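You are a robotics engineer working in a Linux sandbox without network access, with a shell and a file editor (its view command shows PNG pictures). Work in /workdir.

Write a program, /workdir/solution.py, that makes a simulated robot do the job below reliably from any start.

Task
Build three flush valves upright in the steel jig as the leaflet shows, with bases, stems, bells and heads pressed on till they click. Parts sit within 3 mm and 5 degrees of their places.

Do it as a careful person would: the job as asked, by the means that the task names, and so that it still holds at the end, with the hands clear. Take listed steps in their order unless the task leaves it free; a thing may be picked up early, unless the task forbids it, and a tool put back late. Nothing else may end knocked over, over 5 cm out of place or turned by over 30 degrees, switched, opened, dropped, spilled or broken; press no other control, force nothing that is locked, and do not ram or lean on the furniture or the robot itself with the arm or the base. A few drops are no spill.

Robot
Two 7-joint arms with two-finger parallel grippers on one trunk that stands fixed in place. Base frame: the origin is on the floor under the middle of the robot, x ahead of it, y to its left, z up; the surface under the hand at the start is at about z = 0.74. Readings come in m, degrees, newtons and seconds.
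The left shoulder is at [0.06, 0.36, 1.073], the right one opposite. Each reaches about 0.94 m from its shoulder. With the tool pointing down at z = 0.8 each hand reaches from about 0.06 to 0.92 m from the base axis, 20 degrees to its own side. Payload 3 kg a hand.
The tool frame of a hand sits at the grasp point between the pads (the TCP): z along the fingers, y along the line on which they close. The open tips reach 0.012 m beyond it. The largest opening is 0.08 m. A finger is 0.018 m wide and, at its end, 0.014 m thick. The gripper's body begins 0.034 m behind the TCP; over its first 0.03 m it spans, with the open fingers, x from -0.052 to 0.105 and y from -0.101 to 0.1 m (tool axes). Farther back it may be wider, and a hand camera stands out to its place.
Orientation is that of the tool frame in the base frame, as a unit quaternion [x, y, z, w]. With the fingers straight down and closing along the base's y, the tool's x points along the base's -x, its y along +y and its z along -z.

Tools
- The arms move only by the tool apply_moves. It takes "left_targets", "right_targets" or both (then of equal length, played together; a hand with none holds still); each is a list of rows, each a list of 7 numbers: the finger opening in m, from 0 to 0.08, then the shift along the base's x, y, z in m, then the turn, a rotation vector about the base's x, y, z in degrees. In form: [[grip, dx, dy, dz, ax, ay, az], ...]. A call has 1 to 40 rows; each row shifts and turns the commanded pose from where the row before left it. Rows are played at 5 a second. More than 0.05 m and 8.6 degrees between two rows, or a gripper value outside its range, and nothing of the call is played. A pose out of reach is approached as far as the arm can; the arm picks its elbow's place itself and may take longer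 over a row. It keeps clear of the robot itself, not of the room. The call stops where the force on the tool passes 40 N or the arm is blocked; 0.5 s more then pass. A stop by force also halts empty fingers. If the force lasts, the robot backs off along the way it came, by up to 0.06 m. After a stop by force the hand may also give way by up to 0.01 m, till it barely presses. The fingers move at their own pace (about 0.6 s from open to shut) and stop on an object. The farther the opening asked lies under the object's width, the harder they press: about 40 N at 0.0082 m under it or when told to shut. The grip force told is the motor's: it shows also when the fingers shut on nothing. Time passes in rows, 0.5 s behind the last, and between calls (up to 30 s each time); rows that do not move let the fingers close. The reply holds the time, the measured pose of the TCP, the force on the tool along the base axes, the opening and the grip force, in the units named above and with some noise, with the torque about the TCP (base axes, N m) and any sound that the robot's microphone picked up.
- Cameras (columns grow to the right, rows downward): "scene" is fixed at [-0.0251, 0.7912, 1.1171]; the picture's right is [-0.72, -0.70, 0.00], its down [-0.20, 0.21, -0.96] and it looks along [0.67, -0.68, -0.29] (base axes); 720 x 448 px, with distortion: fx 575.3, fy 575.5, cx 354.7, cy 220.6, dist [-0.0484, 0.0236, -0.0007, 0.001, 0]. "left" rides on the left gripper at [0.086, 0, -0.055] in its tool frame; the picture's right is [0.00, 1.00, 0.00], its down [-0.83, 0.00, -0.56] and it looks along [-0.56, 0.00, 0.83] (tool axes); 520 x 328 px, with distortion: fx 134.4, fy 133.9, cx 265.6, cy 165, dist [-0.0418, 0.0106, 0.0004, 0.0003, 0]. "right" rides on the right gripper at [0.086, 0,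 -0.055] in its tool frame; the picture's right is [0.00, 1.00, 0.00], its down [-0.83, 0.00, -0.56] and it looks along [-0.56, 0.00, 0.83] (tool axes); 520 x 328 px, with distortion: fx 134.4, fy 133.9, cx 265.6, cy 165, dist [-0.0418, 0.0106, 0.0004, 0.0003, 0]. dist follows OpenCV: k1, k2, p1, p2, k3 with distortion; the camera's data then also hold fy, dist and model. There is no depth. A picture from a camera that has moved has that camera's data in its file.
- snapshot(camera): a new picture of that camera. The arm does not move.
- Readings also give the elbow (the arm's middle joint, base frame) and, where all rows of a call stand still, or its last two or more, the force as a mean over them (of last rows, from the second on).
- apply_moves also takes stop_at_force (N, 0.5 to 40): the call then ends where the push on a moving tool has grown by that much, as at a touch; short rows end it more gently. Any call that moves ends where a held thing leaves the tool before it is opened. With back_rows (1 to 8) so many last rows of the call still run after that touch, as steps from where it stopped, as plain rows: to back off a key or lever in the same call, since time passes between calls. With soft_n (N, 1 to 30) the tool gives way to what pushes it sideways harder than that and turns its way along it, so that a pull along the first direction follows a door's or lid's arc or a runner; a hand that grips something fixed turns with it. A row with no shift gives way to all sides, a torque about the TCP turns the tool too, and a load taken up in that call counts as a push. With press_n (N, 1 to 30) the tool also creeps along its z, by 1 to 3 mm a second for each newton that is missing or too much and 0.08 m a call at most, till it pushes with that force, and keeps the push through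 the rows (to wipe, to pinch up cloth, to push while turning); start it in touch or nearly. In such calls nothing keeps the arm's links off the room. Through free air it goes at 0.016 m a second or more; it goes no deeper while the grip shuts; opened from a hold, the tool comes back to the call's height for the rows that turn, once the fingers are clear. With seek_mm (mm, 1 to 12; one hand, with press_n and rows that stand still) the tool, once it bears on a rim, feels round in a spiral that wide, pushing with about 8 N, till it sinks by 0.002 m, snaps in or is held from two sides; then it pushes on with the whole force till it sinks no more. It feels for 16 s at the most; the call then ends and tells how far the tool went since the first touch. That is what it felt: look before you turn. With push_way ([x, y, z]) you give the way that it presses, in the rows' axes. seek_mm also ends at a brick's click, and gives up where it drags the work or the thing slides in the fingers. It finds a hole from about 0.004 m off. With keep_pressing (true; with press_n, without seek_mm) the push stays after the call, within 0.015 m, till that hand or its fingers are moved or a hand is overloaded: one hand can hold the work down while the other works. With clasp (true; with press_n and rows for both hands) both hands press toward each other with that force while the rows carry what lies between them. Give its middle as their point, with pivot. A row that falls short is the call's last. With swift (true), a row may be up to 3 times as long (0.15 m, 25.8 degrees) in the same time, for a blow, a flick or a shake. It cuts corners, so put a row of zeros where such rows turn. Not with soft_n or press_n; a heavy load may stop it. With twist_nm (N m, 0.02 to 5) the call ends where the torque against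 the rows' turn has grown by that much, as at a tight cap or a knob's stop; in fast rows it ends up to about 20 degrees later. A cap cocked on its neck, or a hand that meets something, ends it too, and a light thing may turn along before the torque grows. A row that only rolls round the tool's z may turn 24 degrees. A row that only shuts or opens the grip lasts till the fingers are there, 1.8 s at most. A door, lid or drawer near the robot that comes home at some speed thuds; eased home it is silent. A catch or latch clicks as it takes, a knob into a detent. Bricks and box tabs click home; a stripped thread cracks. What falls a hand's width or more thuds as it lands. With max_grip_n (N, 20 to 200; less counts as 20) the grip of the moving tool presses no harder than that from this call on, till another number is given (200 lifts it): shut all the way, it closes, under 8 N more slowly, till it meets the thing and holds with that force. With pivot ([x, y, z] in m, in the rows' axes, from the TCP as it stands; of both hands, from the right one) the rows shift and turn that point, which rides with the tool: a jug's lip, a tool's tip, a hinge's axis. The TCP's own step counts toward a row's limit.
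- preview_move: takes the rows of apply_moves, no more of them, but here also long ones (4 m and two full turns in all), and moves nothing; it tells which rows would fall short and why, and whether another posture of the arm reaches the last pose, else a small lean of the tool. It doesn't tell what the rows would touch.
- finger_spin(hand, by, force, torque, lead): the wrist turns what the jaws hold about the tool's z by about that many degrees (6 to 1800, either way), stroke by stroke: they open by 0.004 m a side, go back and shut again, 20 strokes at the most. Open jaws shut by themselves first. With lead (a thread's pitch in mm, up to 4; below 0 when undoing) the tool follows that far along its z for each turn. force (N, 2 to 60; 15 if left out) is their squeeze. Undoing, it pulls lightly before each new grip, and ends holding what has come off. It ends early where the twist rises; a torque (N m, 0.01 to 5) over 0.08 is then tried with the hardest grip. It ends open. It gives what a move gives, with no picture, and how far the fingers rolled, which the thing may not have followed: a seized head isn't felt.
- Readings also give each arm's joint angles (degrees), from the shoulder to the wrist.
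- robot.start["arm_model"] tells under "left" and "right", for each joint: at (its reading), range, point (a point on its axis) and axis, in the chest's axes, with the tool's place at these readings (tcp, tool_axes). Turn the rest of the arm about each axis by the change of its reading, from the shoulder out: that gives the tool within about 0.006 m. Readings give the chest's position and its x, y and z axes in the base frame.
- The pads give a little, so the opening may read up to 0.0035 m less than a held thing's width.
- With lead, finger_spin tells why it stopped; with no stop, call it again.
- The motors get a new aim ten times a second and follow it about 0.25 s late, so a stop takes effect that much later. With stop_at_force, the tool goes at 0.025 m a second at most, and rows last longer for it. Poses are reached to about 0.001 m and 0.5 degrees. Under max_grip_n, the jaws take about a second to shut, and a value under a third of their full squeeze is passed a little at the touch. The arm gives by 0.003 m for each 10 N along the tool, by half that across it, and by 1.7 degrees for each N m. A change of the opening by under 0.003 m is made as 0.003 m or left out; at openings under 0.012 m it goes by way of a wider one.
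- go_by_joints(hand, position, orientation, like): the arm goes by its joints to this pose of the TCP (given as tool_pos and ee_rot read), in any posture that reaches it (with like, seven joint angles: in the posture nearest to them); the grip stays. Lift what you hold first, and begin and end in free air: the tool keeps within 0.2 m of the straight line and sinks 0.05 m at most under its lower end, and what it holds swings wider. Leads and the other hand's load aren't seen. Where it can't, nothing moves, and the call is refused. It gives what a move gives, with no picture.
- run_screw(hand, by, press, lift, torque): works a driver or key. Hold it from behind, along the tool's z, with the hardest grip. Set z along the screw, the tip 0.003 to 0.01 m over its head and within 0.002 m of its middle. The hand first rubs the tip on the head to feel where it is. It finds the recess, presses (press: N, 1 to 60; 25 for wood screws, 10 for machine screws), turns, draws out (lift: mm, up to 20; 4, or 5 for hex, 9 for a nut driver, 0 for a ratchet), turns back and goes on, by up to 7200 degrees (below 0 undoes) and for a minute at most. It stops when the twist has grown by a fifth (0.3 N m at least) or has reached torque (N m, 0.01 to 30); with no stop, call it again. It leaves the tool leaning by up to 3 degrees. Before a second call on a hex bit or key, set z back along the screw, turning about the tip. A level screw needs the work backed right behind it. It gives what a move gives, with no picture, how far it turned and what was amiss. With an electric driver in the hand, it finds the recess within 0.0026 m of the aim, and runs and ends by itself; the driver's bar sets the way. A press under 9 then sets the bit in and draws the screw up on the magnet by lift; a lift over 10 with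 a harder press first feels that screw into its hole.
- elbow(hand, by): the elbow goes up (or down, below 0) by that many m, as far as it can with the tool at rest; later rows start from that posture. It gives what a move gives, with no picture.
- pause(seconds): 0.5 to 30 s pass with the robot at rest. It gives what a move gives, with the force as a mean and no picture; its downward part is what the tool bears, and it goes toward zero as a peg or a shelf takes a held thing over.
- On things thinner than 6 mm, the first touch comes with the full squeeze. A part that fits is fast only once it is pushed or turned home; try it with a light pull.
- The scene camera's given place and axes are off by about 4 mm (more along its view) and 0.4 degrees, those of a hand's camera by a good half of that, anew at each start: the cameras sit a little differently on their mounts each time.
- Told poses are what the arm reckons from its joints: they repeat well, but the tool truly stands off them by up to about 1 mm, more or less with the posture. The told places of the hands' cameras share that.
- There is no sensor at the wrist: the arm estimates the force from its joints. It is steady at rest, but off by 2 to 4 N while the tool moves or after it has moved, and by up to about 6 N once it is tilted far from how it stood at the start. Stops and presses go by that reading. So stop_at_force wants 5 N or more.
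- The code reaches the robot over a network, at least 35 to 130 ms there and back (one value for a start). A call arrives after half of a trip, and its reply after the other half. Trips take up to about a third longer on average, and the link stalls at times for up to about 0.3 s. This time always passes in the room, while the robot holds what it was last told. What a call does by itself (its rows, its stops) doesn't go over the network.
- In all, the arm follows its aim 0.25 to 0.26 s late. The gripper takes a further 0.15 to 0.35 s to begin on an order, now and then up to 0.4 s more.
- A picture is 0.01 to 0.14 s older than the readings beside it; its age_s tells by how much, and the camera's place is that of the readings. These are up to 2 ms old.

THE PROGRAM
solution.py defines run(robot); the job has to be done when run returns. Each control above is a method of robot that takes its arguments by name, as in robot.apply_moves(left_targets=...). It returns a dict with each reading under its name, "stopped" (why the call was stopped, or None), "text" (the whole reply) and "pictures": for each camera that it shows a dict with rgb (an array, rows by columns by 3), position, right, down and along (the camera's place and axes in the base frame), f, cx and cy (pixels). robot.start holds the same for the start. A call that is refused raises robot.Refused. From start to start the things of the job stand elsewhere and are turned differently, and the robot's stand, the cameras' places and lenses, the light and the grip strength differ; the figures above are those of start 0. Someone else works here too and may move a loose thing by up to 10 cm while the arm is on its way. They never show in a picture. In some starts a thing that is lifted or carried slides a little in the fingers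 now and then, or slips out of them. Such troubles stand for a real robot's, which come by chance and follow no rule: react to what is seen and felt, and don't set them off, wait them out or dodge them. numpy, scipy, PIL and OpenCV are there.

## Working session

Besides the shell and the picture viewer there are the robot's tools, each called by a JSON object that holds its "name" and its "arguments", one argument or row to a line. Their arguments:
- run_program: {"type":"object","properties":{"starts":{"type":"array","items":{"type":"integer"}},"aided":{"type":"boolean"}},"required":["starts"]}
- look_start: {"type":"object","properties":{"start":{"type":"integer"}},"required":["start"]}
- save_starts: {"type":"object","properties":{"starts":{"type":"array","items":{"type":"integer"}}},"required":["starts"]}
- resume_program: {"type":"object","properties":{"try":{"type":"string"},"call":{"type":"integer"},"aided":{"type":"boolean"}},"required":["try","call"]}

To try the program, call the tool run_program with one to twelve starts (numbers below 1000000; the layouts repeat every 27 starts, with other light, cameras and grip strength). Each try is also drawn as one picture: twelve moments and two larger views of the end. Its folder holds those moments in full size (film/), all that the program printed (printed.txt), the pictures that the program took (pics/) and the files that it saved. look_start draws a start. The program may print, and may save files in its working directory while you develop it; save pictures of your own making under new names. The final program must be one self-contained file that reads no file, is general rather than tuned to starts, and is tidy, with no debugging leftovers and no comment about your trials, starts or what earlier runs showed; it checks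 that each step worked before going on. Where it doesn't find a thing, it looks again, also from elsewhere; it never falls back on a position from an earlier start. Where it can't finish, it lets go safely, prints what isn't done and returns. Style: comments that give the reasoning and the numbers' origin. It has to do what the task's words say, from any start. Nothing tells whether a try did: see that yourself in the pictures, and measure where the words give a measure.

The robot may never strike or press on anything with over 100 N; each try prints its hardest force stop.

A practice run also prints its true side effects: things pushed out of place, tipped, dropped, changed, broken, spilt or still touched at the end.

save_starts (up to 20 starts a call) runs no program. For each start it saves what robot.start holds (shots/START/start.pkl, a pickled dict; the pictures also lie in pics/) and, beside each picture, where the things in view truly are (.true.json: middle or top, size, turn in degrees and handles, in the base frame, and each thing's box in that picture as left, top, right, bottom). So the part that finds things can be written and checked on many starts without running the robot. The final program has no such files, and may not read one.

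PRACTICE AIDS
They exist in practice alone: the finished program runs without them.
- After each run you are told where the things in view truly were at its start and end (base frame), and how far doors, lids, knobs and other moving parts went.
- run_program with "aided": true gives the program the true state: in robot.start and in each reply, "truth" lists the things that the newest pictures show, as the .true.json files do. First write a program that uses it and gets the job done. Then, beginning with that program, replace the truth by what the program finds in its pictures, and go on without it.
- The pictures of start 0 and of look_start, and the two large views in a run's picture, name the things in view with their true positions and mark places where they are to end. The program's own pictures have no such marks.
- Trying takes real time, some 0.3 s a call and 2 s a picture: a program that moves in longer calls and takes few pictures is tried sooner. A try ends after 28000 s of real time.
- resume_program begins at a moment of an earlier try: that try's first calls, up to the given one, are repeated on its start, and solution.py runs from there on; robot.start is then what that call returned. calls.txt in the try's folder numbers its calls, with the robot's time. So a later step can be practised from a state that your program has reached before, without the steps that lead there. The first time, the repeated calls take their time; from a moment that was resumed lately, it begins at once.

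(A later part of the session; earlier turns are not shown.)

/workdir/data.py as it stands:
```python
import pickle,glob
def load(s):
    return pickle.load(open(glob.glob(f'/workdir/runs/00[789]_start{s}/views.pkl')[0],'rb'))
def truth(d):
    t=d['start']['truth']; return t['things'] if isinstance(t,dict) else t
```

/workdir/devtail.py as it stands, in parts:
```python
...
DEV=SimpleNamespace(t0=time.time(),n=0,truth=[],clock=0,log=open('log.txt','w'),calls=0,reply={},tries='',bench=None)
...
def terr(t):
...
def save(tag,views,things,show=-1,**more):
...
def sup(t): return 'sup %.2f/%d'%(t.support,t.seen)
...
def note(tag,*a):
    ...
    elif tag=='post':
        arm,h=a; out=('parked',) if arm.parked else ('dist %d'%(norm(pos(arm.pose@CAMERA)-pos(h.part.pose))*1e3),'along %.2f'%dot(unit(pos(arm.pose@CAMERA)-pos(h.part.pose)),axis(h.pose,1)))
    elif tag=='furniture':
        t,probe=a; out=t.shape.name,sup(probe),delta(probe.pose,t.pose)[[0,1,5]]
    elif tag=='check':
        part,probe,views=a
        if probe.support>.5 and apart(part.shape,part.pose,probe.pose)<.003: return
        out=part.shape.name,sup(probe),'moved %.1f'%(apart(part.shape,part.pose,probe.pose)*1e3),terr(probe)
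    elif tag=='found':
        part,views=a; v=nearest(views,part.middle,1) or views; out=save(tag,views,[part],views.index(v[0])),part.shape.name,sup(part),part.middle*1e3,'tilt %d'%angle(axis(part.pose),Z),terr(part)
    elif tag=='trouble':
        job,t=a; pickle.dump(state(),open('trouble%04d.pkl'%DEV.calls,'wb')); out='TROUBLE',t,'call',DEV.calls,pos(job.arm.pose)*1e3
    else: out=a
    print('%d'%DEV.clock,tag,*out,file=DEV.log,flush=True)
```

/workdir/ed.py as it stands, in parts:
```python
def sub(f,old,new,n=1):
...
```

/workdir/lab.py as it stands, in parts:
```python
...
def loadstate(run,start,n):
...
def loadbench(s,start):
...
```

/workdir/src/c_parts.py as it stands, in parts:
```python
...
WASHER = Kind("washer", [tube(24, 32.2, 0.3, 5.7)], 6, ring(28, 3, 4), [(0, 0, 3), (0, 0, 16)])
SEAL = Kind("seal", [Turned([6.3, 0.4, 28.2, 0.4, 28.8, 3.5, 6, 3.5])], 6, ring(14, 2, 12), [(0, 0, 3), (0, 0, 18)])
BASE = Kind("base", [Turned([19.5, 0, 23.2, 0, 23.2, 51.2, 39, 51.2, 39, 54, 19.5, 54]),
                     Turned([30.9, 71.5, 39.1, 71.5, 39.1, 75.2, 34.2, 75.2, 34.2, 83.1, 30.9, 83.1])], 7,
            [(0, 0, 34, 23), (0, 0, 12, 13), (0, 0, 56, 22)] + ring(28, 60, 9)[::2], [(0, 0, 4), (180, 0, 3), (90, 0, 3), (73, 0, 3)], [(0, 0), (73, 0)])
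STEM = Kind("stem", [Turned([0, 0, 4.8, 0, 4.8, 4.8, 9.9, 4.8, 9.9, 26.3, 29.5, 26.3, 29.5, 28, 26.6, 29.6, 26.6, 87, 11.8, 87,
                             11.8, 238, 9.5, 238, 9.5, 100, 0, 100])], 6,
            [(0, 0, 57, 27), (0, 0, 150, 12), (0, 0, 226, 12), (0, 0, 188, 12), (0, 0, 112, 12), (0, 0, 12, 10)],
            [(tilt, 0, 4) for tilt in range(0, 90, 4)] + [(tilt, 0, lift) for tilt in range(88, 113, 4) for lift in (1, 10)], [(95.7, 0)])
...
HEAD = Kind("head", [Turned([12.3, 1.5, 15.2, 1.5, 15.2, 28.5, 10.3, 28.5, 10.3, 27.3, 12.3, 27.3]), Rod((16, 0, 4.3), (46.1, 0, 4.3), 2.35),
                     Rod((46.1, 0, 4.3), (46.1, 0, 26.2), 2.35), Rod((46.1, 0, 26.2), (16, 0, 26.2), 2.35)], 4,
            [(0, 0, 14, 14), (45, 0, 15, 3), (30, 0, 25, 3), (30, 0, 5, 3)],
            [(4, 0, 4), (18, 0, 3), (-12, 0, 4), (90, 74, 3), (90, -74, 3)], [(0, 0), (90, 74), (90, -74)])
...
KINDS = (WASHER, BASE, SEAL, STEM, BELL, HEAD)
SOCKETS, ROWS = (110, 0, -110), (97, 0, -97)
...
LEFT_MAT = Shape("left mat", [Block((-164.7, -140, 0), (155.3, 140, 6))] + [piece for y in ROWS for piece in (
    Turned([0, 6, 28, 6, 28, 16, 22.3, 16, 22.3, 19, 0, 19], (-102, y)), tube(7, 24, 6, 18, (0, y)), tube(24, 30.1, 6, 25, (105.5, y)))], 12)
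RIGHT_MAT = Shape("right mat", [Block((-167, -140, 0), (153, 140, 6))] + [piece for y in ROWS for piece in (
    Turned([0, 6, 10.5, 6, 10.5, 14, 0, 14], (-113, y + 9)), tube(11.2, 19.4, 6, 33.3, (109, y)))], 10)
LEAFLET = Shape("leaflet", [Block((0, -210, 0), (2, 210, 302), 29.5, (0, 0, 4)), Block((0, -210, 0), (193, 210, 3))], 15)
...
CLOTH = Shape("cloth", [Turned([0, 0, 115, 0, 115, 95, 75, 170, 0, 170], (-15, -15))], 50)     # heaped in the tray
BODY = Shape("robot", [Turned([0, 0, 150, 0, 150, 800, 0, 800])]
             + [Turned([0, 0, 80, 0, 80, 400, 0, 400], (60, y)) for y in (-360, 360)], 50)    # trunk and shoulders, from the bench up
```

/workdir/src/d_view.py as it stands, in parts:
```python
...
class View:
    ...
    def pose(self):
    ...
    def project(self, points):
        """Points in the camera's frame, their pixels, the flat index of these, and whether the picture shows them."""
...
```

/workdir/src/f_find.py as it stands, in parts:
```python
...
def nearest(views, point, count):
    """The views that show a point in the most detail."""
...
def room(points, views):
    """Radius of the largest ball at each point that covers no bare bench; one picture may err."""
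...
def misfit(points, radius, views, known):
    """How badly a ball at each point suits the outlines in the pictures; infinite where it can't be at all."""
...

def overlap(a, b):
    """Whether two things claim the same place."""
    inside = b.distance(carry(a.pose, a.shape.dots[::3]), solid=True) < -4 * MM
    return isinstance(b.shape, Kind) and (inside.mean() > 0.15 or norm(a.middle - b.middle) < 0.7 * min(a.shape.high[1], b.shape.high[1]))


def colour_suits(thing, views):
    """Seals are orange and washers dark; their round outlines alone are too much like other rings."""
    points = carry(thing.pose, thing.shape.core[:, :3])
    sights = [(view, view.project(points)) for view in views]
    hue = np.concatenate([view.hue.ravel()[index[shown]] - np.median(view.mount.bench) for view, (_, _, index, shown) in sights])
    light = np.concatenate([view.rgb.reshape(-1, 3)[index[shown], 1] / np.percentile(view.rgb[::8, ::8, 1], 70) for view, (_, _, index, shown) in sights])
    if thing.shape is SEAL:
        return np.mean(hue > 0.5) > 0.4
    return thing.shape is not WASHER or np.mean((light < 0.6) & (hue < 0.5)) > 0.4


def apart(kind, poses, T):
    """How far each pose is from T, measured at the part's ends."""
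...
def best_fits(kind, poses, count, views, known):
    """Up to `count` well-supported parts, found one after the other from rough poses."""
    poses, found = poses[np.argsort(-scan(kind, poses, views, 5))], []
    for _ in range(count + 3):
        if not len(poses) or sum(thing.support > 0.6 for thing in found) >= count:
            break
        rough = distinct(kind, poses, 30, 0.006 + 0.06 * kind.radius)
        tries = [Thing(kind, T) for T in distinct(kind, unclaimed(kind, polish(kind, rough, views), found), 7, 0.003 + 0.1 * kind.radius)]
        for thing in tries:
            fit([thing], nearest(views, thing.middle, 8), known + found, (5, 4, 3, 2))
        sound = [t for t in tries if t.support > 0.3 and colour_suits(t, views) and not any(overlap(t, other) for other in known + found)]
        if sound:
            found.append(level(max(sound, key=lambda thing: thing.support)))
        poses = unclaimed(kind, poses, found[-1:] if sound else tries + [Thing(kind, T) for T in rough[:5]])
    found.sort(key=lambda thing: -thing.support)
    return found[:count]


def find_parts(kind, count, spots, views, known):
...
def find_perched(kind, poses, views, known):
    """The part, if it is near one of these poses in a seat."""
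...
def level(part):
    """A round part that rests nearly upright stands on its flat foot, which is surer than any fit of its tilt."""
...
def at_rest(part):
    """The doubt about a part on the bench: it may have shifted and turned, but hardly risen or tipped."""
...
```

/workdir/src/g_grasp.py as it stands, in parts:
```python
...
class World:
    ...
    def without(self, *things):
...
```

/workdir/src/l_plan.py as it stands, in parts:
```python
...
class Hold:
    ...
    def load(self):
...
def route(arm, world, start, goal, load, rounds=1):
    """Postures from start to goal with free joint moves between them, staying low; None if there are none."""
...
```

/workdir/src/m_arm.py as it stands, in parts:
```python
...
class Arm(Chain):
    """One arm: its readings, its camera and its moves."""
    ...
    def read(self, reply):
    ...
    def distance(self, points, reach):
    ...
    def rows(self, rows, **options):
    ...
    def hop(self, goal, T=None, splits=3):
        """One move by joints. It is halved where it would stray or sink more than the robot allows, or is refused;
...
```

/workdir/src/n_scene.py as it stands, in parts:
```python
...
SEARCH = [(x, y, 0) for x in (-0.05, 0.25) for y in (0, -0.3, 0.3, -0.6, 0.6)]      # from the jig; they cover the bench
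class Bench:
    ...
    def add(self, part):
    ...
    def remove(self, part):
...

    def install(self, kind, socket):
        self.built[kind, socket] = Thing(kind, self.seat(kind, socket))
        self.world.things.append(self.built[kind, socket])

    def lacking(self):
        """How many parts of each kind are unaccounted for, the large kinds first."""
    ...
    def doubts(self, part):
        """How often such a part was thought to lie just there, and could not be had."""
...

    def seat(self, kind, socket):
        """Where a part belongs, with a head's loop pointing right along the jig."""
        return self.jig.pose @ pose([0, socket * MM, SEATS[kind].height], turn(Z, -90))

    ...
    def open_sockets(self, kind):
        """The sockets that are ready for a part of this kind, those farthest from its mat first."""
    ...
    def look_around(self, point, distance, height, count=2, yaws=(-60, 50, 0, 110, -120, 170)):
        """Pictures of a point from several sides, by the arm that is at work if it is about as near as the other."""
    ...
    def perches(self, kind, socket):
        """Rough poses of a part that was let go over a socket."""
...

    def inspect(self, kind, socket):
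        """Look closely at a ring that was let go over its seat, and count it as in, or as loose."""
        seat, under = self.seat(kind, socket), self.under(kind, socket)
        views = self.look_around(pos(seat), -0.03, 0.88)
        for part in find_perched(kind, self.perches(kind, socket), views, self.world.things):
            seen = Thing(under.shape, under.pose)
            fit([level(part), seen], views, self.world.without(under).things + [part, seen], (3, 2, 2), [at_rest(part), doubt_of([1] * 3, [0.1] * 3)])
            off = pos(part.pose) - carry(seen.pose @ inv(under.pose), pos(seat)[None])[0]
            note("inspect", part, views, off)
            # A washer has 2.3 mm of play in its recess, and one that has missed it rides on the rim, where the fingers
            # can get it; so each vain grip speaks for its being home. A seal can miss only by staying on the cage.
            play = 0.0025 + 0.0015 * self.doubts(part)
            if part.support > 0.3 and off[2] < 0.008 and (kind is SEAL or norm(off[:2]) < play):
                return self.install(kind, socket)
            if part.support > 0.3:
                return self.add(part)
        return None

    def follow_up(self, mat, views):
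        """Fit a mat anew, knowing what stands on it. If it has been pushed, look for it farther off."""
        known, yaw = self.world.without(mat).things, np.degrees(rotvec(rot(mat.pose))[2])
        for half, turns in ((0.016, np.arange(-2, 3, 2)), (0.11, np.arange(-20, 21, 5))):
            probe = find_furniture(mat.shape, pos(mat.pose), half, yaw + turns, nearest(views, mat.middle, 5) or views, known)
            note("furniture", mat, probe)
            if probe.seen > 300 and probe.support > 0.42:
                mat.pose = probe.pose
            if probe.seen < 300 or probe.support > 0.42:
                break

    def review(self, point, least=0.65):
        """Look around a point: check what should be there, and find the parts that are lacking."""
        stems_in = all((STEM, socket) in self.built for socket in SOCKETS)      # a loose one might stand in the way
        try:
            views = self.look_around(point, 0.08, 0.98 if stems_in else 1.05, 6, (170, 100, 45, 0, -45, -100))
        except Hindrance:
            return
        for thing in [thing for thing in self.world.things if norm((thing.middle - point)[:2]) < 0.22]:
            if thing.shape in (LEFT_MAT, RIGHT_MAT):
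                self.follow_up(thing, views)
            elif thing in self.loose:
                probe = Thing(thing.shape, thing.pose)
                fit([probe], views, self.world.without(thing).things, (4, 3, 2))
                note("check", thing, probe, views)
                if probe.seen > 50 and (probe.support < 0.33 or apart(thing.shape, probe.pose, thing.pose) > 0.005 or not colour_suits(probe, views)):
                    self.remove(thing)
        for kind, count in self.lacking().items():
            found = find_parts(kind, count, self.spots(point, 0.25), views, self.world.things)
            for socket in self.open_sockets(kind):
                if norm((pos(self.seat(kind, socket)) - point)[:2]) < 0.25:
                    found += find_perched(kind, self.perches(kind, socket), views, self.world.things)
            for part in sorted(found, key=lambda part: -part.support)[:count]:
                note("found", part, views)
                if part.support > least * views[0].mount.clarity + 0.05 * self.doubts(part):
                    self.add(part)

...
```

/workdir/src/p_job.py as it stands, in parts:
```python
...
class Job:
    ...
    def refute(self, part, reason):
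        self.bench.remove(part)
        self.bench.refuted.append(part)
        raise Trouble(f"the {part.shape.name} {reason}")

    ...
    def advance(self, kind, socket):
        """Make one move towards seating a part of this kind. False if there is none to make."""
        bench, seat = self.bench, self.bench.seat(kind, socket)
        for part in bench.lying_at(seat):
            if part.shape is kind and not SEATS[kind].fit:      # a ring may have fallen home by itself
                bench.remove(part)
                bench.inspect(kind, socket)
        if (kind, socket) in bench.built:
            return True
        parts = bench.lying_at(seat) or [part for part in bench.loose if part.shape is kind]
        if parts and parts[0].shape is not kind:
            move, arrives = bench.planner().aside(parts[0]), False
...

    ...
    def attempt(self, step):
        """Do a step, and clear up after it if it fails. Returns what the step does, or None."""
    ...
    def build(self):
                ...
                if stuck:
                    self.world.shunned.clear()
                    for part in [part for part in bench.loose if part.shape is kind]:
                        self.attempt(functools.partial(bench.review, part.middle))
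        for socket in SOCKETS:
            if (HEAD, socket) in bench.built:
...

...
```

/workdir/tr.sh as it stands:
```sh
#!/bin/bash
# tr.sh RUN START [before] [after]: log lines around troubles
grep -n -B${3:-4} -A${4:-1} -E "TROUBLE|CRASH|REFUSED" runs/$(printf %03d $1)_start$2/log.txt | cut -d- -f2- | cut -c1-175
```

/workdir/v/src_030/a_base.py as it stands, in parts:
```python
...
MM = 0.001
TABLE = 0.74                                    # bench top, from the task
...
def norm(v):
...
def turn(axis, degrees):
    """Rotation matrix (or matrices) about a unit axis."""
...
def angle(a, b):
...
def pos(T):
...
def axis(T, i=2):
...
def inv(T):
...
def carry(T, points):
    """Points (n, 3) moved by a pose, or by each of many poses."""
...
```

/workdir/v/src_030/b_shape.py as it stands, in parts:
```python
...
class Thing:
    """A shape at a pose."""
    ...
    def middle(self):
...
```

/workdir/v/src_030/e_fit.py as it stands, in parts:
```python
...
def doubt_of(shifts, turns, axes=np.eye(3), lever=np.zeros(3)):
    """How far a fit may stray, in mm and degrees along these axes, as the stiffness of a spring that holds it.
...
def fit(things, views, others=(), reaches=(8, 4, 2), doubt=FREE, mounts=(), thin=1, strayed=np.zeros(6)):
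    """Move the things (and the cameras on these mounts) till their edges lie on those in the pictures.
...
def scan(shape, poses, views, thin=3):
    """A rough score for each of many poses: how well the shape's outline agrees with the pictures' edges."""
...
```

```bash
cd /workdir && cut -c1-200 runs/041_start124/log.txt | head -70; cat dm.py; cat t12.py
```

```text
25 furniture left mat sup 0.75/416 [-4.7 -0.5 -0.2]
77 furniture right mat sup 0.82/633 [ 0. -0. -0.]
131 survey [] 18 jig [540.3 -40.8] [ 0.6 -0.4 -0.1 -0.2 -0.4 -0.2] [ 0.3 -0.4  0.1 -0.3 -0.1  0.3]
131 plan ----- washer right h13 p0 cost 0.4  [417.2 183.3 757.6] call 77 real 180 s
148 seen #1 washer sup 0.58 0.58/51 [ 0.2 -0.7 -0.   0.  -0.  -0. ] err[ 0.4 -0.4 -1.4]/0 
151 seen #2 washer sup 0.67 0.65/57 [ 0.3 -0.4  0.   0.  -0.  -0. ] err[ 0.5 -0.1 -1.4]/0 
159 grip gap 63.4 8.4 [-0.9  0.3  0.2  0.4 -0.1 -0.2] [-0.5 -0.4 -0.3]
162 held #3 washer sup 0.73/66 [ 0.1  0.8 -0.7 -0.1  0.2  0. ] err[ 0.5 -0.7 -0.1]/0 L  
167 held #4 washer sup 0.77/66 [-0.1  0.1 -0.1 -0.  -0.   0. ] err[ 0.5 -0.3 -0. ]/0  
172 held #5 washer sup 0.76/66 [-0.   0.  -0.1 -0.  -0.2  0. ] err[ 0.3  0.  -0.8]/0  
172 sight sup 0.70/115 [-0.6  0.5]  | held [ 0.1  0.1 -0.1  0.  -0.1  0. ] err[ 0.2  0.  -0.7]/0
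175 above washer [-0.5 -0.9 12.1] F [0.6 1.3 0.2] 
177 touch washer [-0.8 -0.7  2. ] F [ 0.3 -0.1  0.9] STOP
191 inspect #6 washer sup 0.72/101 [-0.5 -0.2 -0.6] tilt 0.0 err[ 0.5 -0.8 -0.9]/0
191 plan ----- washer right h13 p0 cost 0.6  [417.3 280.1 758.2] call 120 real 233 s
196 seen #7 washer sup 0.57 0.57/52 [ 0.4 -0.8 -0.1  0.  -0.  -0. ] err[ 0.7 -0.8 -0.9]/0 
199 seen #8 washer sup 0.65 0.63/58 [ 0.5 -0.7 -0.1  0.  -0.  -0. ] err[ 0.8 -0.7 -0.9]/0 
207 grip gap 63.1 6.9 [ 0.5  0.3  0.2  0.1 -0.2  0. ] [0.  1.1 1.3]
210 held #9 washer sup 0.75/67 [-0.3 -0.1 -0.4  0.1 -0.2  0. ] err[ 0.3 -0.4 -1. ]/0  
214 STOPPED go_by_joints stopped (right hand): the held thing left the tool; the commanded pose is now the measured one
214 trouble TROUBLE the washer slipped out of the fingers call 139 [539.4 -26.1 838.2]
247 check seal sup 0.85/230 moved 3.1 err[ 1.5 -1.  -1.2]/0
247 found #10 washer sup 0.55/288 [538.6 -39.6 802. ] tilt 12 err[ -0.4 -21.6  -1. ]/0
263 plan ----- washer left h13 p0 cost 1.5  [417.3 376.9 758.3] call 168 real 294 s
275 seen #11 washer sup 0.50 0.50/51 [-0.   0.3 -0.   0.   0.   0. ] err[ 0.3  0.2 -0.7]/0 
278 seen #12 washer sup 0.57 0.57/57 [ 0.4  0.4 -0.   0.   0.   0. ] err[ 0.7  0.2 -0.7]/0 
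286 grip gap 63.1 7.0 [-0.5 -0.2 -0.3 -0.2  0.2 -0.4] [0.2 0.9 0.5]
289 held #13 washer sup 0.72/67 [-0.2  0.  -0.1 -0.   0.2 -0. ] err[ 1.2  0.3 -0.6]/0  
294 held #14 washer sup 0.68/67 [-0.9 -1.   0.2  0.5  0.2  0. ] err[-1.3 -1.6 -0.7]/0 L  
297 held #15 washer sup 0.57/67 [-0.1  0.  -0.1 -0.   0.   0. ] err[-1.8 -0.7 -0.3]/0  
297 sight sup 0.54/163 [-1.8  0.5]  | held [-0.1  0.  -0.  -0.1  0.2  0. ] err[-1.9 -0.8 -0.3]/0
300 above washer [ 0.  -0.  11.3] F [ 0.5 -0.1 -0.9] 
302 touch washer [-0.3 -0.   7.8] F [ 0.4 -0.1  1. ] STOP
314 inspect #16 washer sup 0.59/131 [-0.5  0.1  7.7] tilt 11.5 err[-0.4 -0.1  1.6]/10
345 found #17 washer sup 0.37/67 [544.8 -35.4 759.2] tilt 0 err[  4.8   5.6 -47.8]/10
374 found #18 washer sup 0.54/52 [ 541.6 -146.   756.5] tilt 8 err[  2.6   4.  -44.5]/0
374 plan none
409 furniture right mat sup 0.82/599 [ 0.3 -0.1 -0. ]
409 check washer sup 0.35/37 moved 3.4 err[  2.2   2.8 -44.3]/0
409 plan none
437 furniture right mat sup 0.82/600 [ 0.1 -0.1  0. ]
437 check washer sup 0.31/36 moved 2.7 err[  2.3   2.7 -43.9]/0
437 plan none
472 furniture left mat sup 0.62/722 [1.  0.2 0. ]
472 check base sup 0.62/734 moved 3.2 err[-0.3  1.3  1.5]/0
500 furniture left mat sup 0.63/670 [ 0.3  0.3 -0. ]
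500 check base sup 0.61/684 moved 4.1 err[-0.4  2.   1.6]/0
527 furniture left mat sup 0.63/671 [-0.3 -1.4 -0.1]
527 plan ----- base left h88 p0 cost 0.3  [625.5 280.1 787.5] call 352 real 492 s
532 seen #19 base sup 0.64 0.64/131 [-0.7 -0.  -0.1  0.  -0.  -0. ] err[-0.2  0.   0.4]/0 
535 seen #20 base sup 0.67 0.64/128 [-0.7 -0.  -0.2  0.  -0.  -0. ] err[-0.2  0.   0.3]/0 
547 grip gap 66.2 36.0 [-0.6 -0.4 -0.2  0.   0.1  0.4] [-0.4  0.6 -0.4]
550 held #21 base sup 0.48/124 [-0.2 -0.2  0.4  0.1 -0.2  0. ] err[ 0.1 -0.4 -0.3]/0  
554 held #22 base sup 0.51/123 [-1.3 -1.5  0.7  0.4 -0.3  0. ] err[-1.  -0.7 -0.8]/0 L *0.42@2 
558 held #23 base sup 0.49/124 [ 0.1 -0.   0.1 -0.  -0.  -0. ] err[-1.6 -1.3 -0.8]/1  
558 sight sup 0.58/139 [-1.6  0.6]  | held [-0.2  0.1  0.1 -0.3 -0.  -0. ] err[-1.8 -1.4 -0.9]/1
561 above base [ 0.  -0.1 55.6] F [ 1.1  0.1 -0.6] 
562 touch base [ 0.2 -0.8 47.9] F [ 0.7 -0.9  0.9] STOP
563 touch base [ 0.3 -0.5 47.8] F [ 0.4 -0.5  0.6] STOP
581 post dist 214 along -0.54
583 held #24 base sup 0.41/228 [-0.5  0.3 -0.1 -0.1 -0.1 -0. ] err[-2.  -1.3 -1.4]/1 0.38@3 0.41@3 W
583 sight sup 0.61/333 [-1.3  0.4]  | held [ 0.3  0.3 -0.2 -0.2  0.2 -0. ] err[-1.7 -1.2 -1.2]/1 [-1.2  2.8 -0.5]
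587 above base [ 0.5  0.3 56.5] F [0.7 1.5 0.1] 
589 touch base [ 0.5  0.  47.7] F [-0.7  0.5  1.5] STOP
590 touch base [-0.   0.2 47.6] F [0.8 1.4 0.7] STOP
593 held #25 base sup 0.41/227 [ 1.9 -0.   0.3  0.   1.2 -0. ] err[-1.5 -1.  -1.6]/2 0.38@3 0.41@4 0.39@2 W
593 sight sup 0.59/331 [-1.1  0.4]  | held [ 0.5 -0.2 -0.1  0.1  0.5 -0. ] err[-1.6 -0.8 -1.5]/2 [-1.1  2.6 -0.7]
597 above base [ 2.7  0.5 55.5] F [ 0.1 -0.3 -0.9] 
599 touch base [ 2.9 -0.1 48.1] F [0.9 0.3 0.7] STOP
600 touch base [ 3.4 -0.1 48.2] F [-0.7  0.2  1.2] STOP
# usage: dm.py RUN[:start] n1 n2 ... [f|z]  -> v/a.png  (montage of overlay pictures; f full, z zoom)
import sys,glob,cv2,numpy as np,os
run=glob.glob('runs/%03d_start%s'%(int(sys.argv[1].split(':')[0]),sys.argv[1].split(':')[1] if ':' in sys.argv[1] else '*'))[0]
args=sys.argv[2:]; full='f' in args; zoom='z' in args; args=[a for a in args if a.isdigit()]
ims=[]
for n in args:
    f=glob.glob(run+'/d%03d_*.jpg'%int(n))[0]; im=cv2.imread(f)
    if zoom: im=cv2.resize(im[150:400,290:510],None,fx=1.7,fy=1.7,interpolation=cv2.INTER_CUBIC)
    elif not full: im=im[:400,190:610]
    else: im=cv2.resize(im[:420],(624,336),interpolation=cv2.INTER_AREA)
    cv2.putText(im,os.path.basename(f)[:-4],(3,14),0,.5,(0,255,255),1); ims.append(im)
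cols=min(len(ims),2 if full else 3)
while len(ims)%cols: ims.append(ims[0]*0)
cv2.imwrite('v/a.png',np.vstack([np.hstack(ims[i:i+cols]) for i in range(0,len(ims),cols)]))
from lab import *
st=pickle.load(open('shots/0/start.pkl','rb'))
class A(Chain):
    def bounds(s): return np.array([0,5.,0]),.1
arms={}
for h in ('left','right'):
    t=time.time(); arms[h]=A(st['arm_model'][h],np.array(st['chest position'])); arms[h].side=h; arms[h].trail=[]; arms[h].rng=np.random.default_rng(0); arms[h].home=np.radians([0,-20,0,120,0,50,0])
SEAT={WASHER:58,BASE:15.5,SEAL:70,STEM:69,BELL:91,HEAD:279.5}; LIFT={WASHER:7,SEAL:35}
def desc(p):
    T=GRASPS[p.part.shape].pose[p.pick.number]; return '%s%.1f(h%d,%d%s)'%(p.pick.arm.side[0],p.cost,T[2,3]*1e3,-np.sign(T[2,0]+1e-9)*angle(-Z,axis(T)),'E'*int(abs(T[2,1])>.5))
def mkworld(s):
    J,K=loadworld(s); w=World(); w.things+=K+[Thing(CLOTH,K[4].pose)]; w.wall=J[0]+.46; w.arms=list(arms.values())
    spots=grid(J,(.45,.8),.03); x,y,_=(spots-J).T; return J,K,w,spots[(x>-.185)&(x<.405)&(abs(y)<.745)]
if __name__=='__main__':
  kinds=[k for k in KINDS if k.name in sys.argv] or KINDS
  for s in [int(a) for a in sys.argv[1:] if a.isdigit()]:
    J,K,w,spots=mkworld(s); print('==',s,end=' ')
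    loose=[k for k in K if isinstance(k.shape,Kind)]
    for kind in KINDS:
        t0=time.time()
        if kind in kinds: print('|',kind.name,end=' ')
        for y in (SOCKETS[::-1] if kind in (WASHER,BASE,SEAL) else SOCKETS):
            seat=K[0].pose@pose(np.array([0,y,SEAT[kind]])*MM,turn(Z,-90)); goal=shifted(seat,LIFT.get(kind,0)*MM*Z); parts=[k for k in loose if k.shape is kind]; part=parts[0]
            for _ in range(6*(kind in kinds)):
                m,arr=Planner(w,loose,spots).towards(parts,goal)
                if not m: print('NONE',end=' '); break
                if arr: print(desc(m),end=' '); part=m.part; break
                print('[%s %s ->%s]'%(m.part.shape.name,desc(m),np.round((m.place.part.middle-J)[:2],2)),end=' '); m.part.pose=m.place.part.pose
            loose.remove(part); part.pose=seat
        if kind in kinds: print('%ds'%(time.time()-t0),end=' ',flush=True)
    print()
```

```bash
cd /workdir && cp -r src v/src_041 && cat ed.py && python - <<'E'
from ed import sub
sub('f_find.py','''def overlap(a, b):
    """Whether two things claim the same place."""
    inside = b.distance(carry(a.pose, a.shape.dots[::3]), solid=True) < -4 * MM
    return isinstance(b.shape, Kind) and (inside.mean() > 0.15 or norm(a.middle - b.middle) < 0.7 * min(a.shape.high[1], b.shape.high[1]))


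def colour_suits(thing, views):
    """Seals are orange and washers dark; their round outlines alone are too much like other rings."""
    points = carry(thing.pose, thing.shape.core[:, :3])
    sights = [(view, view.project(points)) for view in views]
    hue = np.concatenate([view.hue.ravel()[index[shown]] - np.median(view.mount.bench) for view, (_, _, index, shown) in sights])
    light = np.concatenate([view.rgb.reshape(-1, 3)[index[shown], 1] / np.percentile(view.rgb[::8, ::8, 1], 70) for view, (_, _, index, shown) in sights])
    if thing.shape is SEAL:
        return np.mean(hue > 0.5) > 0.4
    return thing.shape is not WASHER or np.mean((light < 0.6) & (hue < 0.5)) > 0.4
''','''def relief(things, points):
    """The height of the topmost surface above each point of the floor, found by marching down."""
    height = np.full(len(points), TABLE)
    for thing in things:
        live = np.flatnonzero(norm((points - thing.middle)[:, :2]) < thing.shape.radius)
        z = np.full(len(live), thing.middle[2] + thing.shape.radius)
        while len(live):
            d = thing.distance(points[live] + z[:, None] * Z, 0.01, False)
            height[live] = np.maximum(height[live], (z - d) * (d < 1.5 * MM))
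            onward = (d >= 1.5 * MM) & (z - d > height[live])
            live, z = live[onward], (z - d)[onward]
    return height


def fallen_poses(kind, spots, views, known):
    """Poses of a part that lies on or against the known things with its middle over one of the spots, and inside the
    outlines in the pictures. It is let down in every attitude; it stays in those where any tipping would raise it."""
    cell, corner = 2.5 * MM, spots.min(0) - (kind.radius + 0.01) * (X + Y)
    size = ((np.ptp(spots[:, :2], axis=0) + 2 * kind.radius + 0.02) / cell).astype(int)
    ground = relief(known, corner + cell * np.indices((*size, 1)).reshape(3, -1).T).astype(np.float32)

    def index(offsets):
        return np.round(offsets[..., :2] / cell).astype(int) @ [size[1], 1]

    step, dots = np.degrees(0.011 / kind.radius), kind.dots[::len(kind.dots) // 45] - kind.middle
    tilts = np.arange(0, (90 if kind in (WASHER, SEAL, HEAD) else 180) + step / 2, step)        # those three look alike either way up
    attitudes = turn(Y, tilts)[:, None] @ turn(Z, np.arange(0, 1 if kind.round else 360, 30))
    raised = ndimage.maximum_filter(ground.reshape(size), int(1.4 * kind.radius / cell)).ravel()[index(spots - corner)] > TABLE + 0.009
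    inside = np.max([room(spots + (ground[index(spots - corner)] + up)[:, None] * Z, views) for up in np.arange(0, 0.1, 0.01)], 0) > 0
    spots, found = spots[raised & inside], []
    for yaw in np.arange(0, 360, step):
        R = turn(Z, yaw) @ attitudes
        under = dots @ np.swapaxes(R, -1, -2)
        height = (ground[np.add.outer(index(spots - corner), index(under))] - under[..., 2].astype(np.float32)).max(-1)
        stays = height == ndimage.minimum_filter(height, (1, 3, 3), mode=("nearest", "nearest", "wrap"))
        stays &= height + under[..., 2].min(-1) > TABLE + 0.008 * (tilts[:, None] == 0) - 0.008 * (tilts[:, None] > 0)
        stays[:, 0] &= yaw == 0
        i, t, s = np.nonzero(stays)
        poses = pose(spots[i] + height[stays][:, None] * Z - R[t, s] @ kind.middle, R[t, s])
        for *ball, radius in kind.core:
            poses = poses[misfit(carry(poses, np.array([ball]))[:, 0], radius, views, ()) < np.inf]
        found.append(poses[colour_suits(Thing(kind, poses), views, 0.2)])
    return np.concatenate(found)


def overlap(a, b):
    """Whether a part claims the place of another thing."""
    dots = carry(a.pose, a.shape.dots[::3])
    if not isinstance(b.shape, Kind):
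        return np.mean(b.distance(dots, solid=False) < -2.5 * MM) > 0.2
    return np.mean(b.distance(dots) < -4 * MM) > 0.15 or norm(a.middle - b.middle) < 0.7 * min(a.shape.high[1], b.shape.high[1])


def colour_suits(thing, views, share=0.4):
    """Seals are orange and washers dark; their round outlines alone are too much like other rings."""
    points, suited, count = carry(thing.pose, thing.shape.core[:, :3]), 0, 0
    for view in views:
        _, _, index, shown = view.project(points)
        orange = view.hue.ravel()[index] > np.median(view.mount.bench) + 0.5
        dark = view.rgb.reshape(-1, 3)[index, 1] < 0.6 * np.percentile(view.rgb[::8, ::8, 1], 70)
        suited, count = suited + np.sum(shown & (orange if thing.shape is SEAL else dark & ~orange), -1), count + shown.sum(-1)
    return (suited > share * count) | (thing.shape not in (SEAL, WASHER))
''')
E
cat > t44.py <<'E'
from lab import *
s=loadstate(41,124,10); b=loadbench(s,124); print([(k.name,len(k.dots),round(k.radius,3)) for k in KINDS])
print([(x['name'],np.round(np.array(x['centre'])*1e3),x['tilt']) for x in s.truth if 'washer' in x['name']])
for kind in KINDS:
    t0=time.time(); P=fallen_poses(kind,b.spots(np.array([.5394,-.026,0]),.25),s.views,s.world); t1=time.time()
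    f=best_fits(kind,P[:60000],1,s.views,s.world) if len(P) else []
    print(kind.name,len(P),'%.1f %.1f s'%(t1-t0,time.time()-t1),[(round(t.support,2),t.seen,np.round(t.middle*1e3),round(angle(axis(t.pose),Z))) for t in f])
E
export OMP_NUM_THREADS=1 OPENBLAS_NUM_THREADS=1; python t44.py
```

```text
def sub(f,old,new,n=1):
    f='/workdir/src/'+f; s=open(f).read()
    assert s.count(old)==n,(f,s.count(old),old[:60]); open(f,'w').write(s.replace(old,new))Traceback (most recent call last):
  File "/workdir/t44.py", line 2, in <module>
    s=loadstate(41,124,10); b=loadbench(s,124); print([(k.name,len(k.dots),round(k.radius,3)) for k in KINDS])
                              ~~~~~~~~~^^^^^^^
  File "/workdir/lab.py", line 92, in loadbench
    b=Bench(FakeRobot(start)); b.world.things=s.world; b.loose=s.loose; b.jig=next(t for t in s.world if t.shape is JIG); b.world.wall=b.jig.pose[0,3]+.46
            ~~~~~~~~~^^^^^^^
  File "/workdir/lab.py", line 90, in __init__
    def __init__(s,start): s.start=pickle.load(open('/workdir/shots/%d/start.pkl'%start,'rb'))
                                               ~~~~^^^^^^^^^^^^^^^^^^^^^^^^^^^^^^^^^^^^^^^^^^
FileNotFoundError: [Errno 2] No such file or directory: '/workdir/shots/124/start.pkl'
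```

```bash
cd /workdir && sed -i "s#shots/%d/start.pkl'%start#shots/%d/start.pkl'%(start%27)#" lab.py && export OMP_NUM_THREADS=1 OPENBLAS_NUM_THREADS=1; python t44.py
```

```text
[('washer', 118, np.float64(0.046)), ('base', 346, np.float64(0.069)), ('seal', 77, np.float64(0.041)), ('stem', 274, np.float64(0.126)), ('bell', 454, np.float64(0.081)), ('head', 174, np.float64(0.038))]
[('outlet washer', array([417., 377., 759.]), 0), ('outlet washer', array([539., -18., 803.]), 0), ('outlet washer', array([ 539., -150.,  801.]), 0)]
washer 22428 0.6 1.6 s [(np.float64(0.77), 348, array([540., -20., 802.]), 0)]
base 64165 1.3 9.1 s [(np.float64(0.39), 567, array([620., 180., 836.]), 172)]
seal 28 0.4 0.8 s [(np.float64(0.34), 200, array([519., 167., 776.]), 95)]
stem 28675 2.3 5.3 s [(np.float64(0.36), 293, array([ 799., -176.,  935.]), 100)]
bell 50629 1.1 7.7 s [(np.float64(0.44), 142, array([784., -26., 971.]), 65)]
head 84098 1.9 6.7 s [(np.float64(0.44), 398, array([ 357., -227.,  780.]), 43)]
```

```bash
cd /workdir && python - <<'E'
from ed import sub
sub('f_find.py','''        stays &= height + under[..., 2].min(-1) > TABLE + 0.008 * (tilts[:, None] == 0) - 0.008 * (tilts[:, None] > 0)
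        stays[:, 0] &= yaw == 0
''','''        stays[:, 0] &= yaw == 0 or not kind.round
''')
sub('f_find.py','''    ground = relief(known, corner + cell * np.indices((*size, 1)).reshape(3, -1).T).astype(np.float32)
''','''    ground = relief([thing for thing in known if thing.shape not in (LEAFLET, CLOTH, BODY)],       # nothing stays on those
                    corner + cell * np.indices((*size, 1)).reshape(3, -1).T).astype(np.float32)
''')
sub('f_find.py','''    if not isinstance(b.shape, Kind):
''','''    if not isinstance(b.shape, Kind) or (a.shape, b.shape) == (SEAL, BASE):
''')
sub('f_find.py','''    poses, found = poses[np.argsort(-scan(kind, poses, views, 5))], []''','''    poses, found = poses[np.argsort(-scan(kind, poses, views, 5))[:15000]], []''')
s=open('src/n_scene.py').read()
a=s.index('    def inspect('); b=s.index('    def follow_up(')
s=s[:a]+'''    def sightings(self, kind, count, point, half, views):
        """Parts that the pictures show within `half` of a point: on the bench, on other things or over a seat. The likeliest first."""
        spots, known = self.spots(point, half), self.world.things
        found = find_parts(kind, count, spots, views, known) + best_fits(kind, fallen_poses(kind, spots, views, known), count, views, known)
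        for socket in self.open_sockets(kind):
            if norm((pos(self.seat(kind, socket)) - point)[:2]) < half:
                found += find_perched(kind, self.perches(kind, socket), views, known)
        return sorted(found, key=self.trust, reverse=True)

    def inspect(self, kind, socket):
        """Look closely at a ring that was let go over its seat, and count it as in, or as loose."""
        seat, under = self.seat(kind, socket), self.under(kind, socket)
        views = self.look_around(pos(seat), -0.03, 0.88)
        for part in self.sightings(kind, 1, pos(seat), 0.06, views)[:1]:
            seen = Thing(under.shape, under.pose)
            fit([level(part), seen], views, self.world.without(under).things + [part, seen], (3, 2, 2), [at_rest(part), doubt_of([1] * 3, [0.1] * 3)])
            off = part.middle - carry(seen.pose @ inv(under.pose) @ seat, kind.middle[None])[0]
            note("inspect", part, views, off)
            # A washer has 2.3 mm of play in its recess, and one that has missed it rides on the rim, where the fingers
            # can get it; so each vain grip speaks for its being home. A seal in the cage can't be far off.
            play = 0.006 if kind is SEAL else 0.0025 + 0.0015 * self.doubts(part)
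            if part.support > 0.3 and abs(off[2]) < 0.006 and norm(off[:2]) < play:
                self.install(kind, socket)
            elif part.support > 0.4:
                self.add(part)

'''+s[b:]
a=s.index('    def review(')
s=s[:a]+'''    def review(self, point):
        """Look around a point: check what should be there, and seek the parts that are lacking. Returns what it saw of these."""
        stems_in = all((STEM, socket) in self.built for socket in SOCKETS)      # a loose one might stand in the way
        try:
            views = self.look_around(point, 0.08, 0.98 if stems_in else 1.05, 6, (170, 100, 45, 0, -45, -100))
        except Hindrance:
            return []
        for thing in [thing for thing in self.world.things if norm((thing.middle - point)[:2]) < 0.22]:
            if thing.shape in (LEFT_MAT, RIGHT_MAT):
                self.follow_up(thing, views)
            elif thing in self.loose:
                probe = Thing(thing.shape, thing.pose)
                fit([probe], views, self.world.without(thing).things, (4, 3, 2))
                note("check", thing, probe, views)
                if probe.seen > 50 and (probe.support < 0.33 or apart(thing.shape, probe.pose, thing.pose) > 0.005 or not colour_suits(probe, views)):
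                    self.remove(thing)
        found = [part for kind, count in self.lacking().items() for part in self.sightings(kind, count, point, 0.25, views)]
        note("review", found, views, point)
        self.accept(found, 0.78 * views[0].mount.clarity)
        return found

    def accept(self, parts, least):
        for part in sorted(parts, key=self.trust, reverse=True):
            if part.shape in self.lacking() and self.trust(part) > least and not any(overlap(part, other) for other in self.loose):
                note("found", part)
                self.add(part)

    def search(self, point):
        """Review the bench, outward from a point, till nothing is lacking. If a part shows clearly nowhere, its best likeness must do."""
        found = self.review(point)
        for place in sorted(pos(self.jig.pose) + SEARCH, key=lambda place: norm((place - point)[:2])):
            if self.lacking().keys() - self.lost:
                found += self.review(place)
        if self.lacking().keys() - self.lost:
            self.accept(found, 0.3)
        self.lost |= self.lacking().keys()
'''
s=s.replace('''    def seat(self, kind, socket):''','''    def trust(self, part):
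        return part.support - 0.06 * self.doubts(part)

    def seat(self, kind, socket):''')
open('src/n_scene.py','w').write(s)

sub('p_job.py','''        if (kind, socket) in bench.built:
            return True
''','''        if (kind, socket) in bench.built or kind in bench.lacking().keys() - bench.lost:
            return True
''')
sub('p_job.py','''                    for part in [part for part in bench.loose if part.shape is kind]:
                        self.attempt(functools.partial(bench.review, part.middle))
''','''                    for part in [part for part in bench.loose if part.shape is kind]:       # it may lie otherwise, or not be there at all
                        if part in bench.loose:
                            bench.doubt(part)
                            self.attempt(functools.partial(bench.search, part.middle))
''')
sub('p_job.py','''        self.bench.remove(part)
        self.bench.refuted.append(part)
''','''        self.bench.doubt(part)
''')
sub('n_scene.py','''    def install(self, kind, socket):''','''    def doubt(self, part):
        self.remove(part)
        self.refuted.append(part)

    def install(self, kind, socket):''')
E
grep -n "doubts\|refuted" src/*.py | cut -c1-170
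```

```text
src/n_scene.py:25:        self.jig, self.loose, self.built, self.refuted, self.lost = None, [], {}, [], set()
src/n_scene.py:39:        self.refuted.append(part)
src/n_scene.py:50:    def doubts(self, part):
src/n_scene.py:52:        return sum(part.shape is ghost.shape and apart(part.shape, part.pose, ghost.pose) < 0.008 for ghost in self.refuted)
src/n_scene.py:55:        return part.support - 0.06 * self.doubts(part)
src/n_scene.py:197:            play = 0.006 if kind is SEAL else 0.0025 + 0.0015 * self.doubts(part)
```

```bash
cd /workdir && cat build.py names.py
```

```text
import glob,sys
text='\n\n'.join(open(f).read() for f in sorted(glob.glob('/workdir/src/*.py')))
if 'dev' in sys.argv: text+='\n\n'+open('/workdir/devtail.py').read()
else: text=''.join(l for l in text.splitlines(True) if not l.strip().startswith('note('))
compile(text,'solution.py','exec'); open('/workdir/solution.py','w').write(text); print(len(text.splitlines()),'lines')
import ast,builtins,sys,re
src=open('solution.py').read(); t=ast.parse(src)
stored={n.id for n in ast.walk(t) if isinstance(n,ast.Name) and isinstance(n.ctx,ast.Store)}|{n.name for n in ast.walk(t) if isinstance(n,(ast.FunctionDef,ast.ClassDef))}|{n.arg for n in ast.walk(t) if isinstance(n,ast.arg)}|{(a.asname or a.name) for n in ast.walk(t) if isinstance(n,(ast.Import,ast.ImportFrom)) for a in n.names}|{n.name for n in ast.walk(t) if isinstance(n,ast.ExceptHandler)}
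used={n.id for n in ast.walk(t) if isinstance(n,ast.Name) and isinstance(n.ctx,ast.Load)}|{n.attr for n in ast.walk(t) if isinstance(n,ast.Attribute)}
print('undefined',{n.id for n in ast.walk(t) if isinstance(n,ast.Name)}-stored-set(dir(builtins))); print('unused',stored-used-{None,'_'})
```

```bash
cd /workdir && python - <<'E'
from ed import sub
sub('p_job.py','''                    self.world.shunned.clear()
''','''                    self.world.shunned.clear()
                    bench.lost.discard(kind)
''')
s=open('devtail.py').read()
a=s.index("    elif tag=='found':"); b=s.index("    elif tag=='trouble':")
s=s[:a]+'''    elif tag=='found':
        part,=a; out=part.shape.name,sup(part),part.middle*1e3,'tilt %d'%angle(axis(part.pose),Z),terr(part)
    elif tag=='review':
        found,views,point=a
        if not DEV.bench.lacking(): return
        best=max(found,key=lambda t:t.support,default=None); v=(best and nearest(views,best.middle,1)) or views
        out=save(tag,views,[best] if best else [],views.index(v[0]),point=point),point[:2]*1e3,'need %.2f'%(.78*views[0].mount.clarity),' '.join('%s%.2f'%(t.shape.name[:2],t.support) for t in found)
'''+s[b:]
s+='''
_travel=Arm.travel
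def _travel2(arm,world,goal,T):
    h=arm.held
    if h and not hasattr(h,'tested'):
        h.tested=1
        if not hasattr(DEV,'rng'): DEV.rng=np.random.default_rng(int(arm.first_view.rgb.sum())); DEV.drops={}
        name=h.shape.name
        if DEV.rng.random()<INJECT.get(name,0) and DEV.drops.get(name,0)<INJECT.get('max',2):
            DEV.drops[name]=DEV.drops.get(name,0)+1
            stops=[arm.q]+(route(arm,world,arm.q,goal,arm.load(),5) or [goal]); f=min(1,DEV.rng.uniform(.45,1.1))*(len(stops)-1)
            for q in stops[1:int(f)+1]: arm.hop(q)
            if f%1: arm.hop(stops[int(f)]+(stops[int(f)+1]-stops[int(f)])*(f%1))
            note('INJECT',name,'f %.2f'%(f/(len(stops)-1)),arm.part.middle*1e3)
            DEV.robot.apply_moves(**{arm.side+'_targets':[[min(.08,arm.gap+.01),0,0,0,0,0,0]]*3}); arm.rows(np.zeros((4,6)))
            note('INJECT held on')
    return _travel(arm,world,goal,T)
Arm.travel=_travel2
'''
open('devtail.py','w').write(s)
s=open('build.py').read()
s=s.replace("text+='\\n\\n'+open('/workdir/devtail.py').read()","text+='\\n\\nINJECT=dict(%s)\\n'%''.join(sys.argv[2:])+open('/workdir/devtail.py').read()")
open('build.py','w').write(s)
E
cat build.py; grep -n "def free_places" -A16 src/l_plan.py | head -3
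```

```text
import glob,sys
text='\n\n'.join(open(f).read() for f in sorted(glob.glob('/workdir/src/*.py')))
if 'dev' in sys.argv: text+='\n\nINJECT=dict(%s)\n'%''.join(sys.argv[2:])+open('/workdir/devtail.py').read()
else: text=''.join(l for l in text.splitlines(True) if not l.strip().startswith('note('))
compile(text,'solution.py','exec'); open('/workdir/solution.py','w').write(text); print(len(text.splitlines()),'lines')
202:def free_places(kind, world, spots, arm):
203-    """Ways to put a part down on the bare bench at these spots: upright before lying, the roomiest and handiest first."""
204-    things = world.without()
```

```bash
cd /workdir && ./tr.sh 41 125 12 3 | head -40; grep -h -A40 "ASIDE" runs/0{34,36,41}_*/log.txt | grep -E "ASIDE|placed" | cut -c1-150 | head -40
```

```text
24 furniture left mat sup 0.71/476 [-5.1  1.2  0.9]
82 furniture right mat sup 0.73/498 [-0.  0.  0.]
140 survey [('stem', 0.47)] 18 jig [ 740.2 -139.8] [-0.  -0.1  0.2 -0.1 -0.1 -0.2] [-0.2 -0.   0.4 -0.1  0.1 -0.1]
140 plan ----- washer right h12 p0 cost 0.4  [623.8  85.8 758.8] call 79 real 195 s
155 seen #1 washer sup 0.48 0.48/50 [0.4 0.1 0.  0.  0.  0. ] err[ 0.2 -0.1 -0.2]/0 0.45@2 0.45@2
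159 seen #2 washer sup 0.56 0.54/57 [0.5 0.5 0.  0.  0.  0. ] err[ 0.3  0.3 -0.2]/0 
166 grip gap 63.0 9.6 [-1.1 -0.   0.6 -0.2 -0.4 -0. ] [0.3 0.2 1.2]
169 held #3 washer sup 0.63/66 [-0.5  0.1 -0.5 -0.   0.1 -0. ] err[1.4 0.8 0. ]/0  
172 STOPPED go_by_joints stopped (right hand): the held thing left the tool; the commanded pose is now the measured one
251.9  876.1]
199 furniture right mat sup 0.73/483 [-0.2  0.5 -0. ]
199 found #4 washer sup 0.70/288 [ 740.5 -252.3  801.9] tilt 1 err[ 0.5 -0.3 -0.1]/3
211 inspect #5 washer sup 0.60/122 [-1.7 -2.5  3.8] tilt 0.0 err[-1.2 -0.4  3.3]/3
211 plan ----- washer right h13 p0 cost 0.4  [ 738.8 -252.4  805.3] call 130 real 255 s
216 seen #6 washer sup 0.59 0.59/65 [ 3.2 -2.1 -0.6  0.  -0.  -0. ] err[ 2.  -2.4  2.7]/3 L *0.42@4
218 seen #7 washer sup 0.60 0.54/72 [ 3.2 -1.9 -1.   0.  -0.  -0. ] err[ 2.1 -2.3  2.3]/3 L *0.45@3
225 grip gap 61.1 0.9 [-0.1  0.1  0.4  0.1  0.2 -0.4] [0.1 0.  0.8]
254.2  814.7]
252 furniture right mat sup 0.72/486 [-0.1  0.1  0. ]
252 found #8 washer sup 0.69/283 [ 741.3 -250.3  800. ] tilt 2 err[ 0.3  0.7 -1. ]/0
266 inspect #9 washer sup 0.70/97 [ 0.9 -0.8 -1.2] tilt 0.0 err[ 0.4  0.5 -0.6]/0
-
848 HEARD apply  snap
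848 press stem [1.2 0.5 0.4] F [ 0.8 -1.7  4.3] STOP
856 plan ----- stem right h55 p-89E cost 4.2 ASIDE to [ 590.2 -131.5] [ 870.  -578.1  767.3] call 646 real 1134 s
870 seen #74 stem sup 0.65 0.65/118 [-0.7  0.5  0.1 -0.   0.  -0.1] err[ 0.5 -0.8  0.4]/98 
873 seen #75 stem sup 0.68 0.64/115 [-0.9  0.5  0.3 -0.   0.  -0.1] err[ 0.4 -0.9  0.5]/98 
881 grip gap 61.2 34.2 [-0.2 -0.8  0.7  0.1  0.1 -0.2] [1.1 0.4 2.1]
885 held #76 stem sup 0.60/101 [-0.2  0.  -0.2 -0.   0.   0. ] err[1.4 0.7 0.1]/97 0.63@2 0.63@2 0.63@2 
892 held #77 stem sup 0.54/101 [-0.1  0.  -0.  -0.   0.  -0. ] err[ 0.1 -1.4  0.2]/96  
897 touch stem [ 0.9  0.5 -0.5] F [-0.2 -1.   2.3] STOP
901 placed #78 stem sup 0.57/123 [-13.3  -0.3  -0.2   0.1  -0.2   1.9] err[ 1.2 -1.2 -0.8]/96
901 plan ----- stem right h119 p-89 cost 1.1  [ 581.2 -131.2  763.2] call 675 real 1209 s
909 seen #79 stem sup 0.02 0.02/124 [-0.  0.  0.  0.  0. -0.]  0.02@2 0.03@5
138.1  848.9]
910 HEARD apply  thud
940 found #80 stem sup 0.26/512 [ 740.4 -250.5  931.6] tilt 0 
970 found #81 stem sup 0.22/558 [ 740.1 -275.8  925.1] tilt 12 
729 plan ----- stem right h41 p105 cost 4.2 ASIDE to [520.1 -97.4] [ 919.8 -451.5  763.3] call 518 real 912 s
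790 placed #68 stem sup 0.64/131 [-0.8 -0.  -0.1  0.  -0.1 -1. ] err[0.3 0.2 0.2]/96
830 plan ----- stem right h56 p-89E cost 3.8 ASIDE to [ 535.3 -654.6] [792.  -81.4 767.1] call 583 real 1484 s
856 plan ----- stem right h56 p-89E cost 5.8 ASIDE to [ 535.3 -654.6] [792.  -81.4 767.1] call 589 real 1616 s
870 plan ----- stem right h56 p-89E cost 6.1 ASIDE to [ 532.6 -651.8] [792.  -81.4 767.1] call 593 real 1699 s
675 plan ----- stem right h100 p-105 cost 3.4 ASIDE to [ 763.6 -353.4] [ 644.  -462.3  767.9] call 504 real 855 s
726 placed #69 stem sup 0.23/125 [ 3.3  3.9  0.1 -0.1  0.1 -1.1] err[-16.8 -15.7  -0.1]/96
669 plan ----- stem right h55 p-90E cost 6.2 ASIDE to [ 635.8 -606.1] [ 933.8 -204.7  764.3] call 496 real 850 s
710 placed #68 stem sup 0.54/122 [ 1.3  3.6 -0.  -0.   0.1  0.8] err[-1.6  1.7  0.2]/96
856 plan ----- stem right h55 p-89E cost 4.2 ASIDE to [ 590.2 -131.5] [ 870.  -578.1  767.3] call 646 real 1134 s
901 placed #78 stem sup 0.57/123 [-13.3  -0.3  -0.2   0.1  -0.2   1.9] err[ 1.2 -1.2 -0.8]/96
593 plan ----- stem right h172 p-105 cost 4.5 ASIDE to [489.7  78.7] [ 814.1 -311.9  762.9] call 466 real 858 s
640 placed #65 stem sup 0.70/93 [15.6 -1.3  0.6  0.   0.3 -2.7] err[0.3 0.1 0.1]/96
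```

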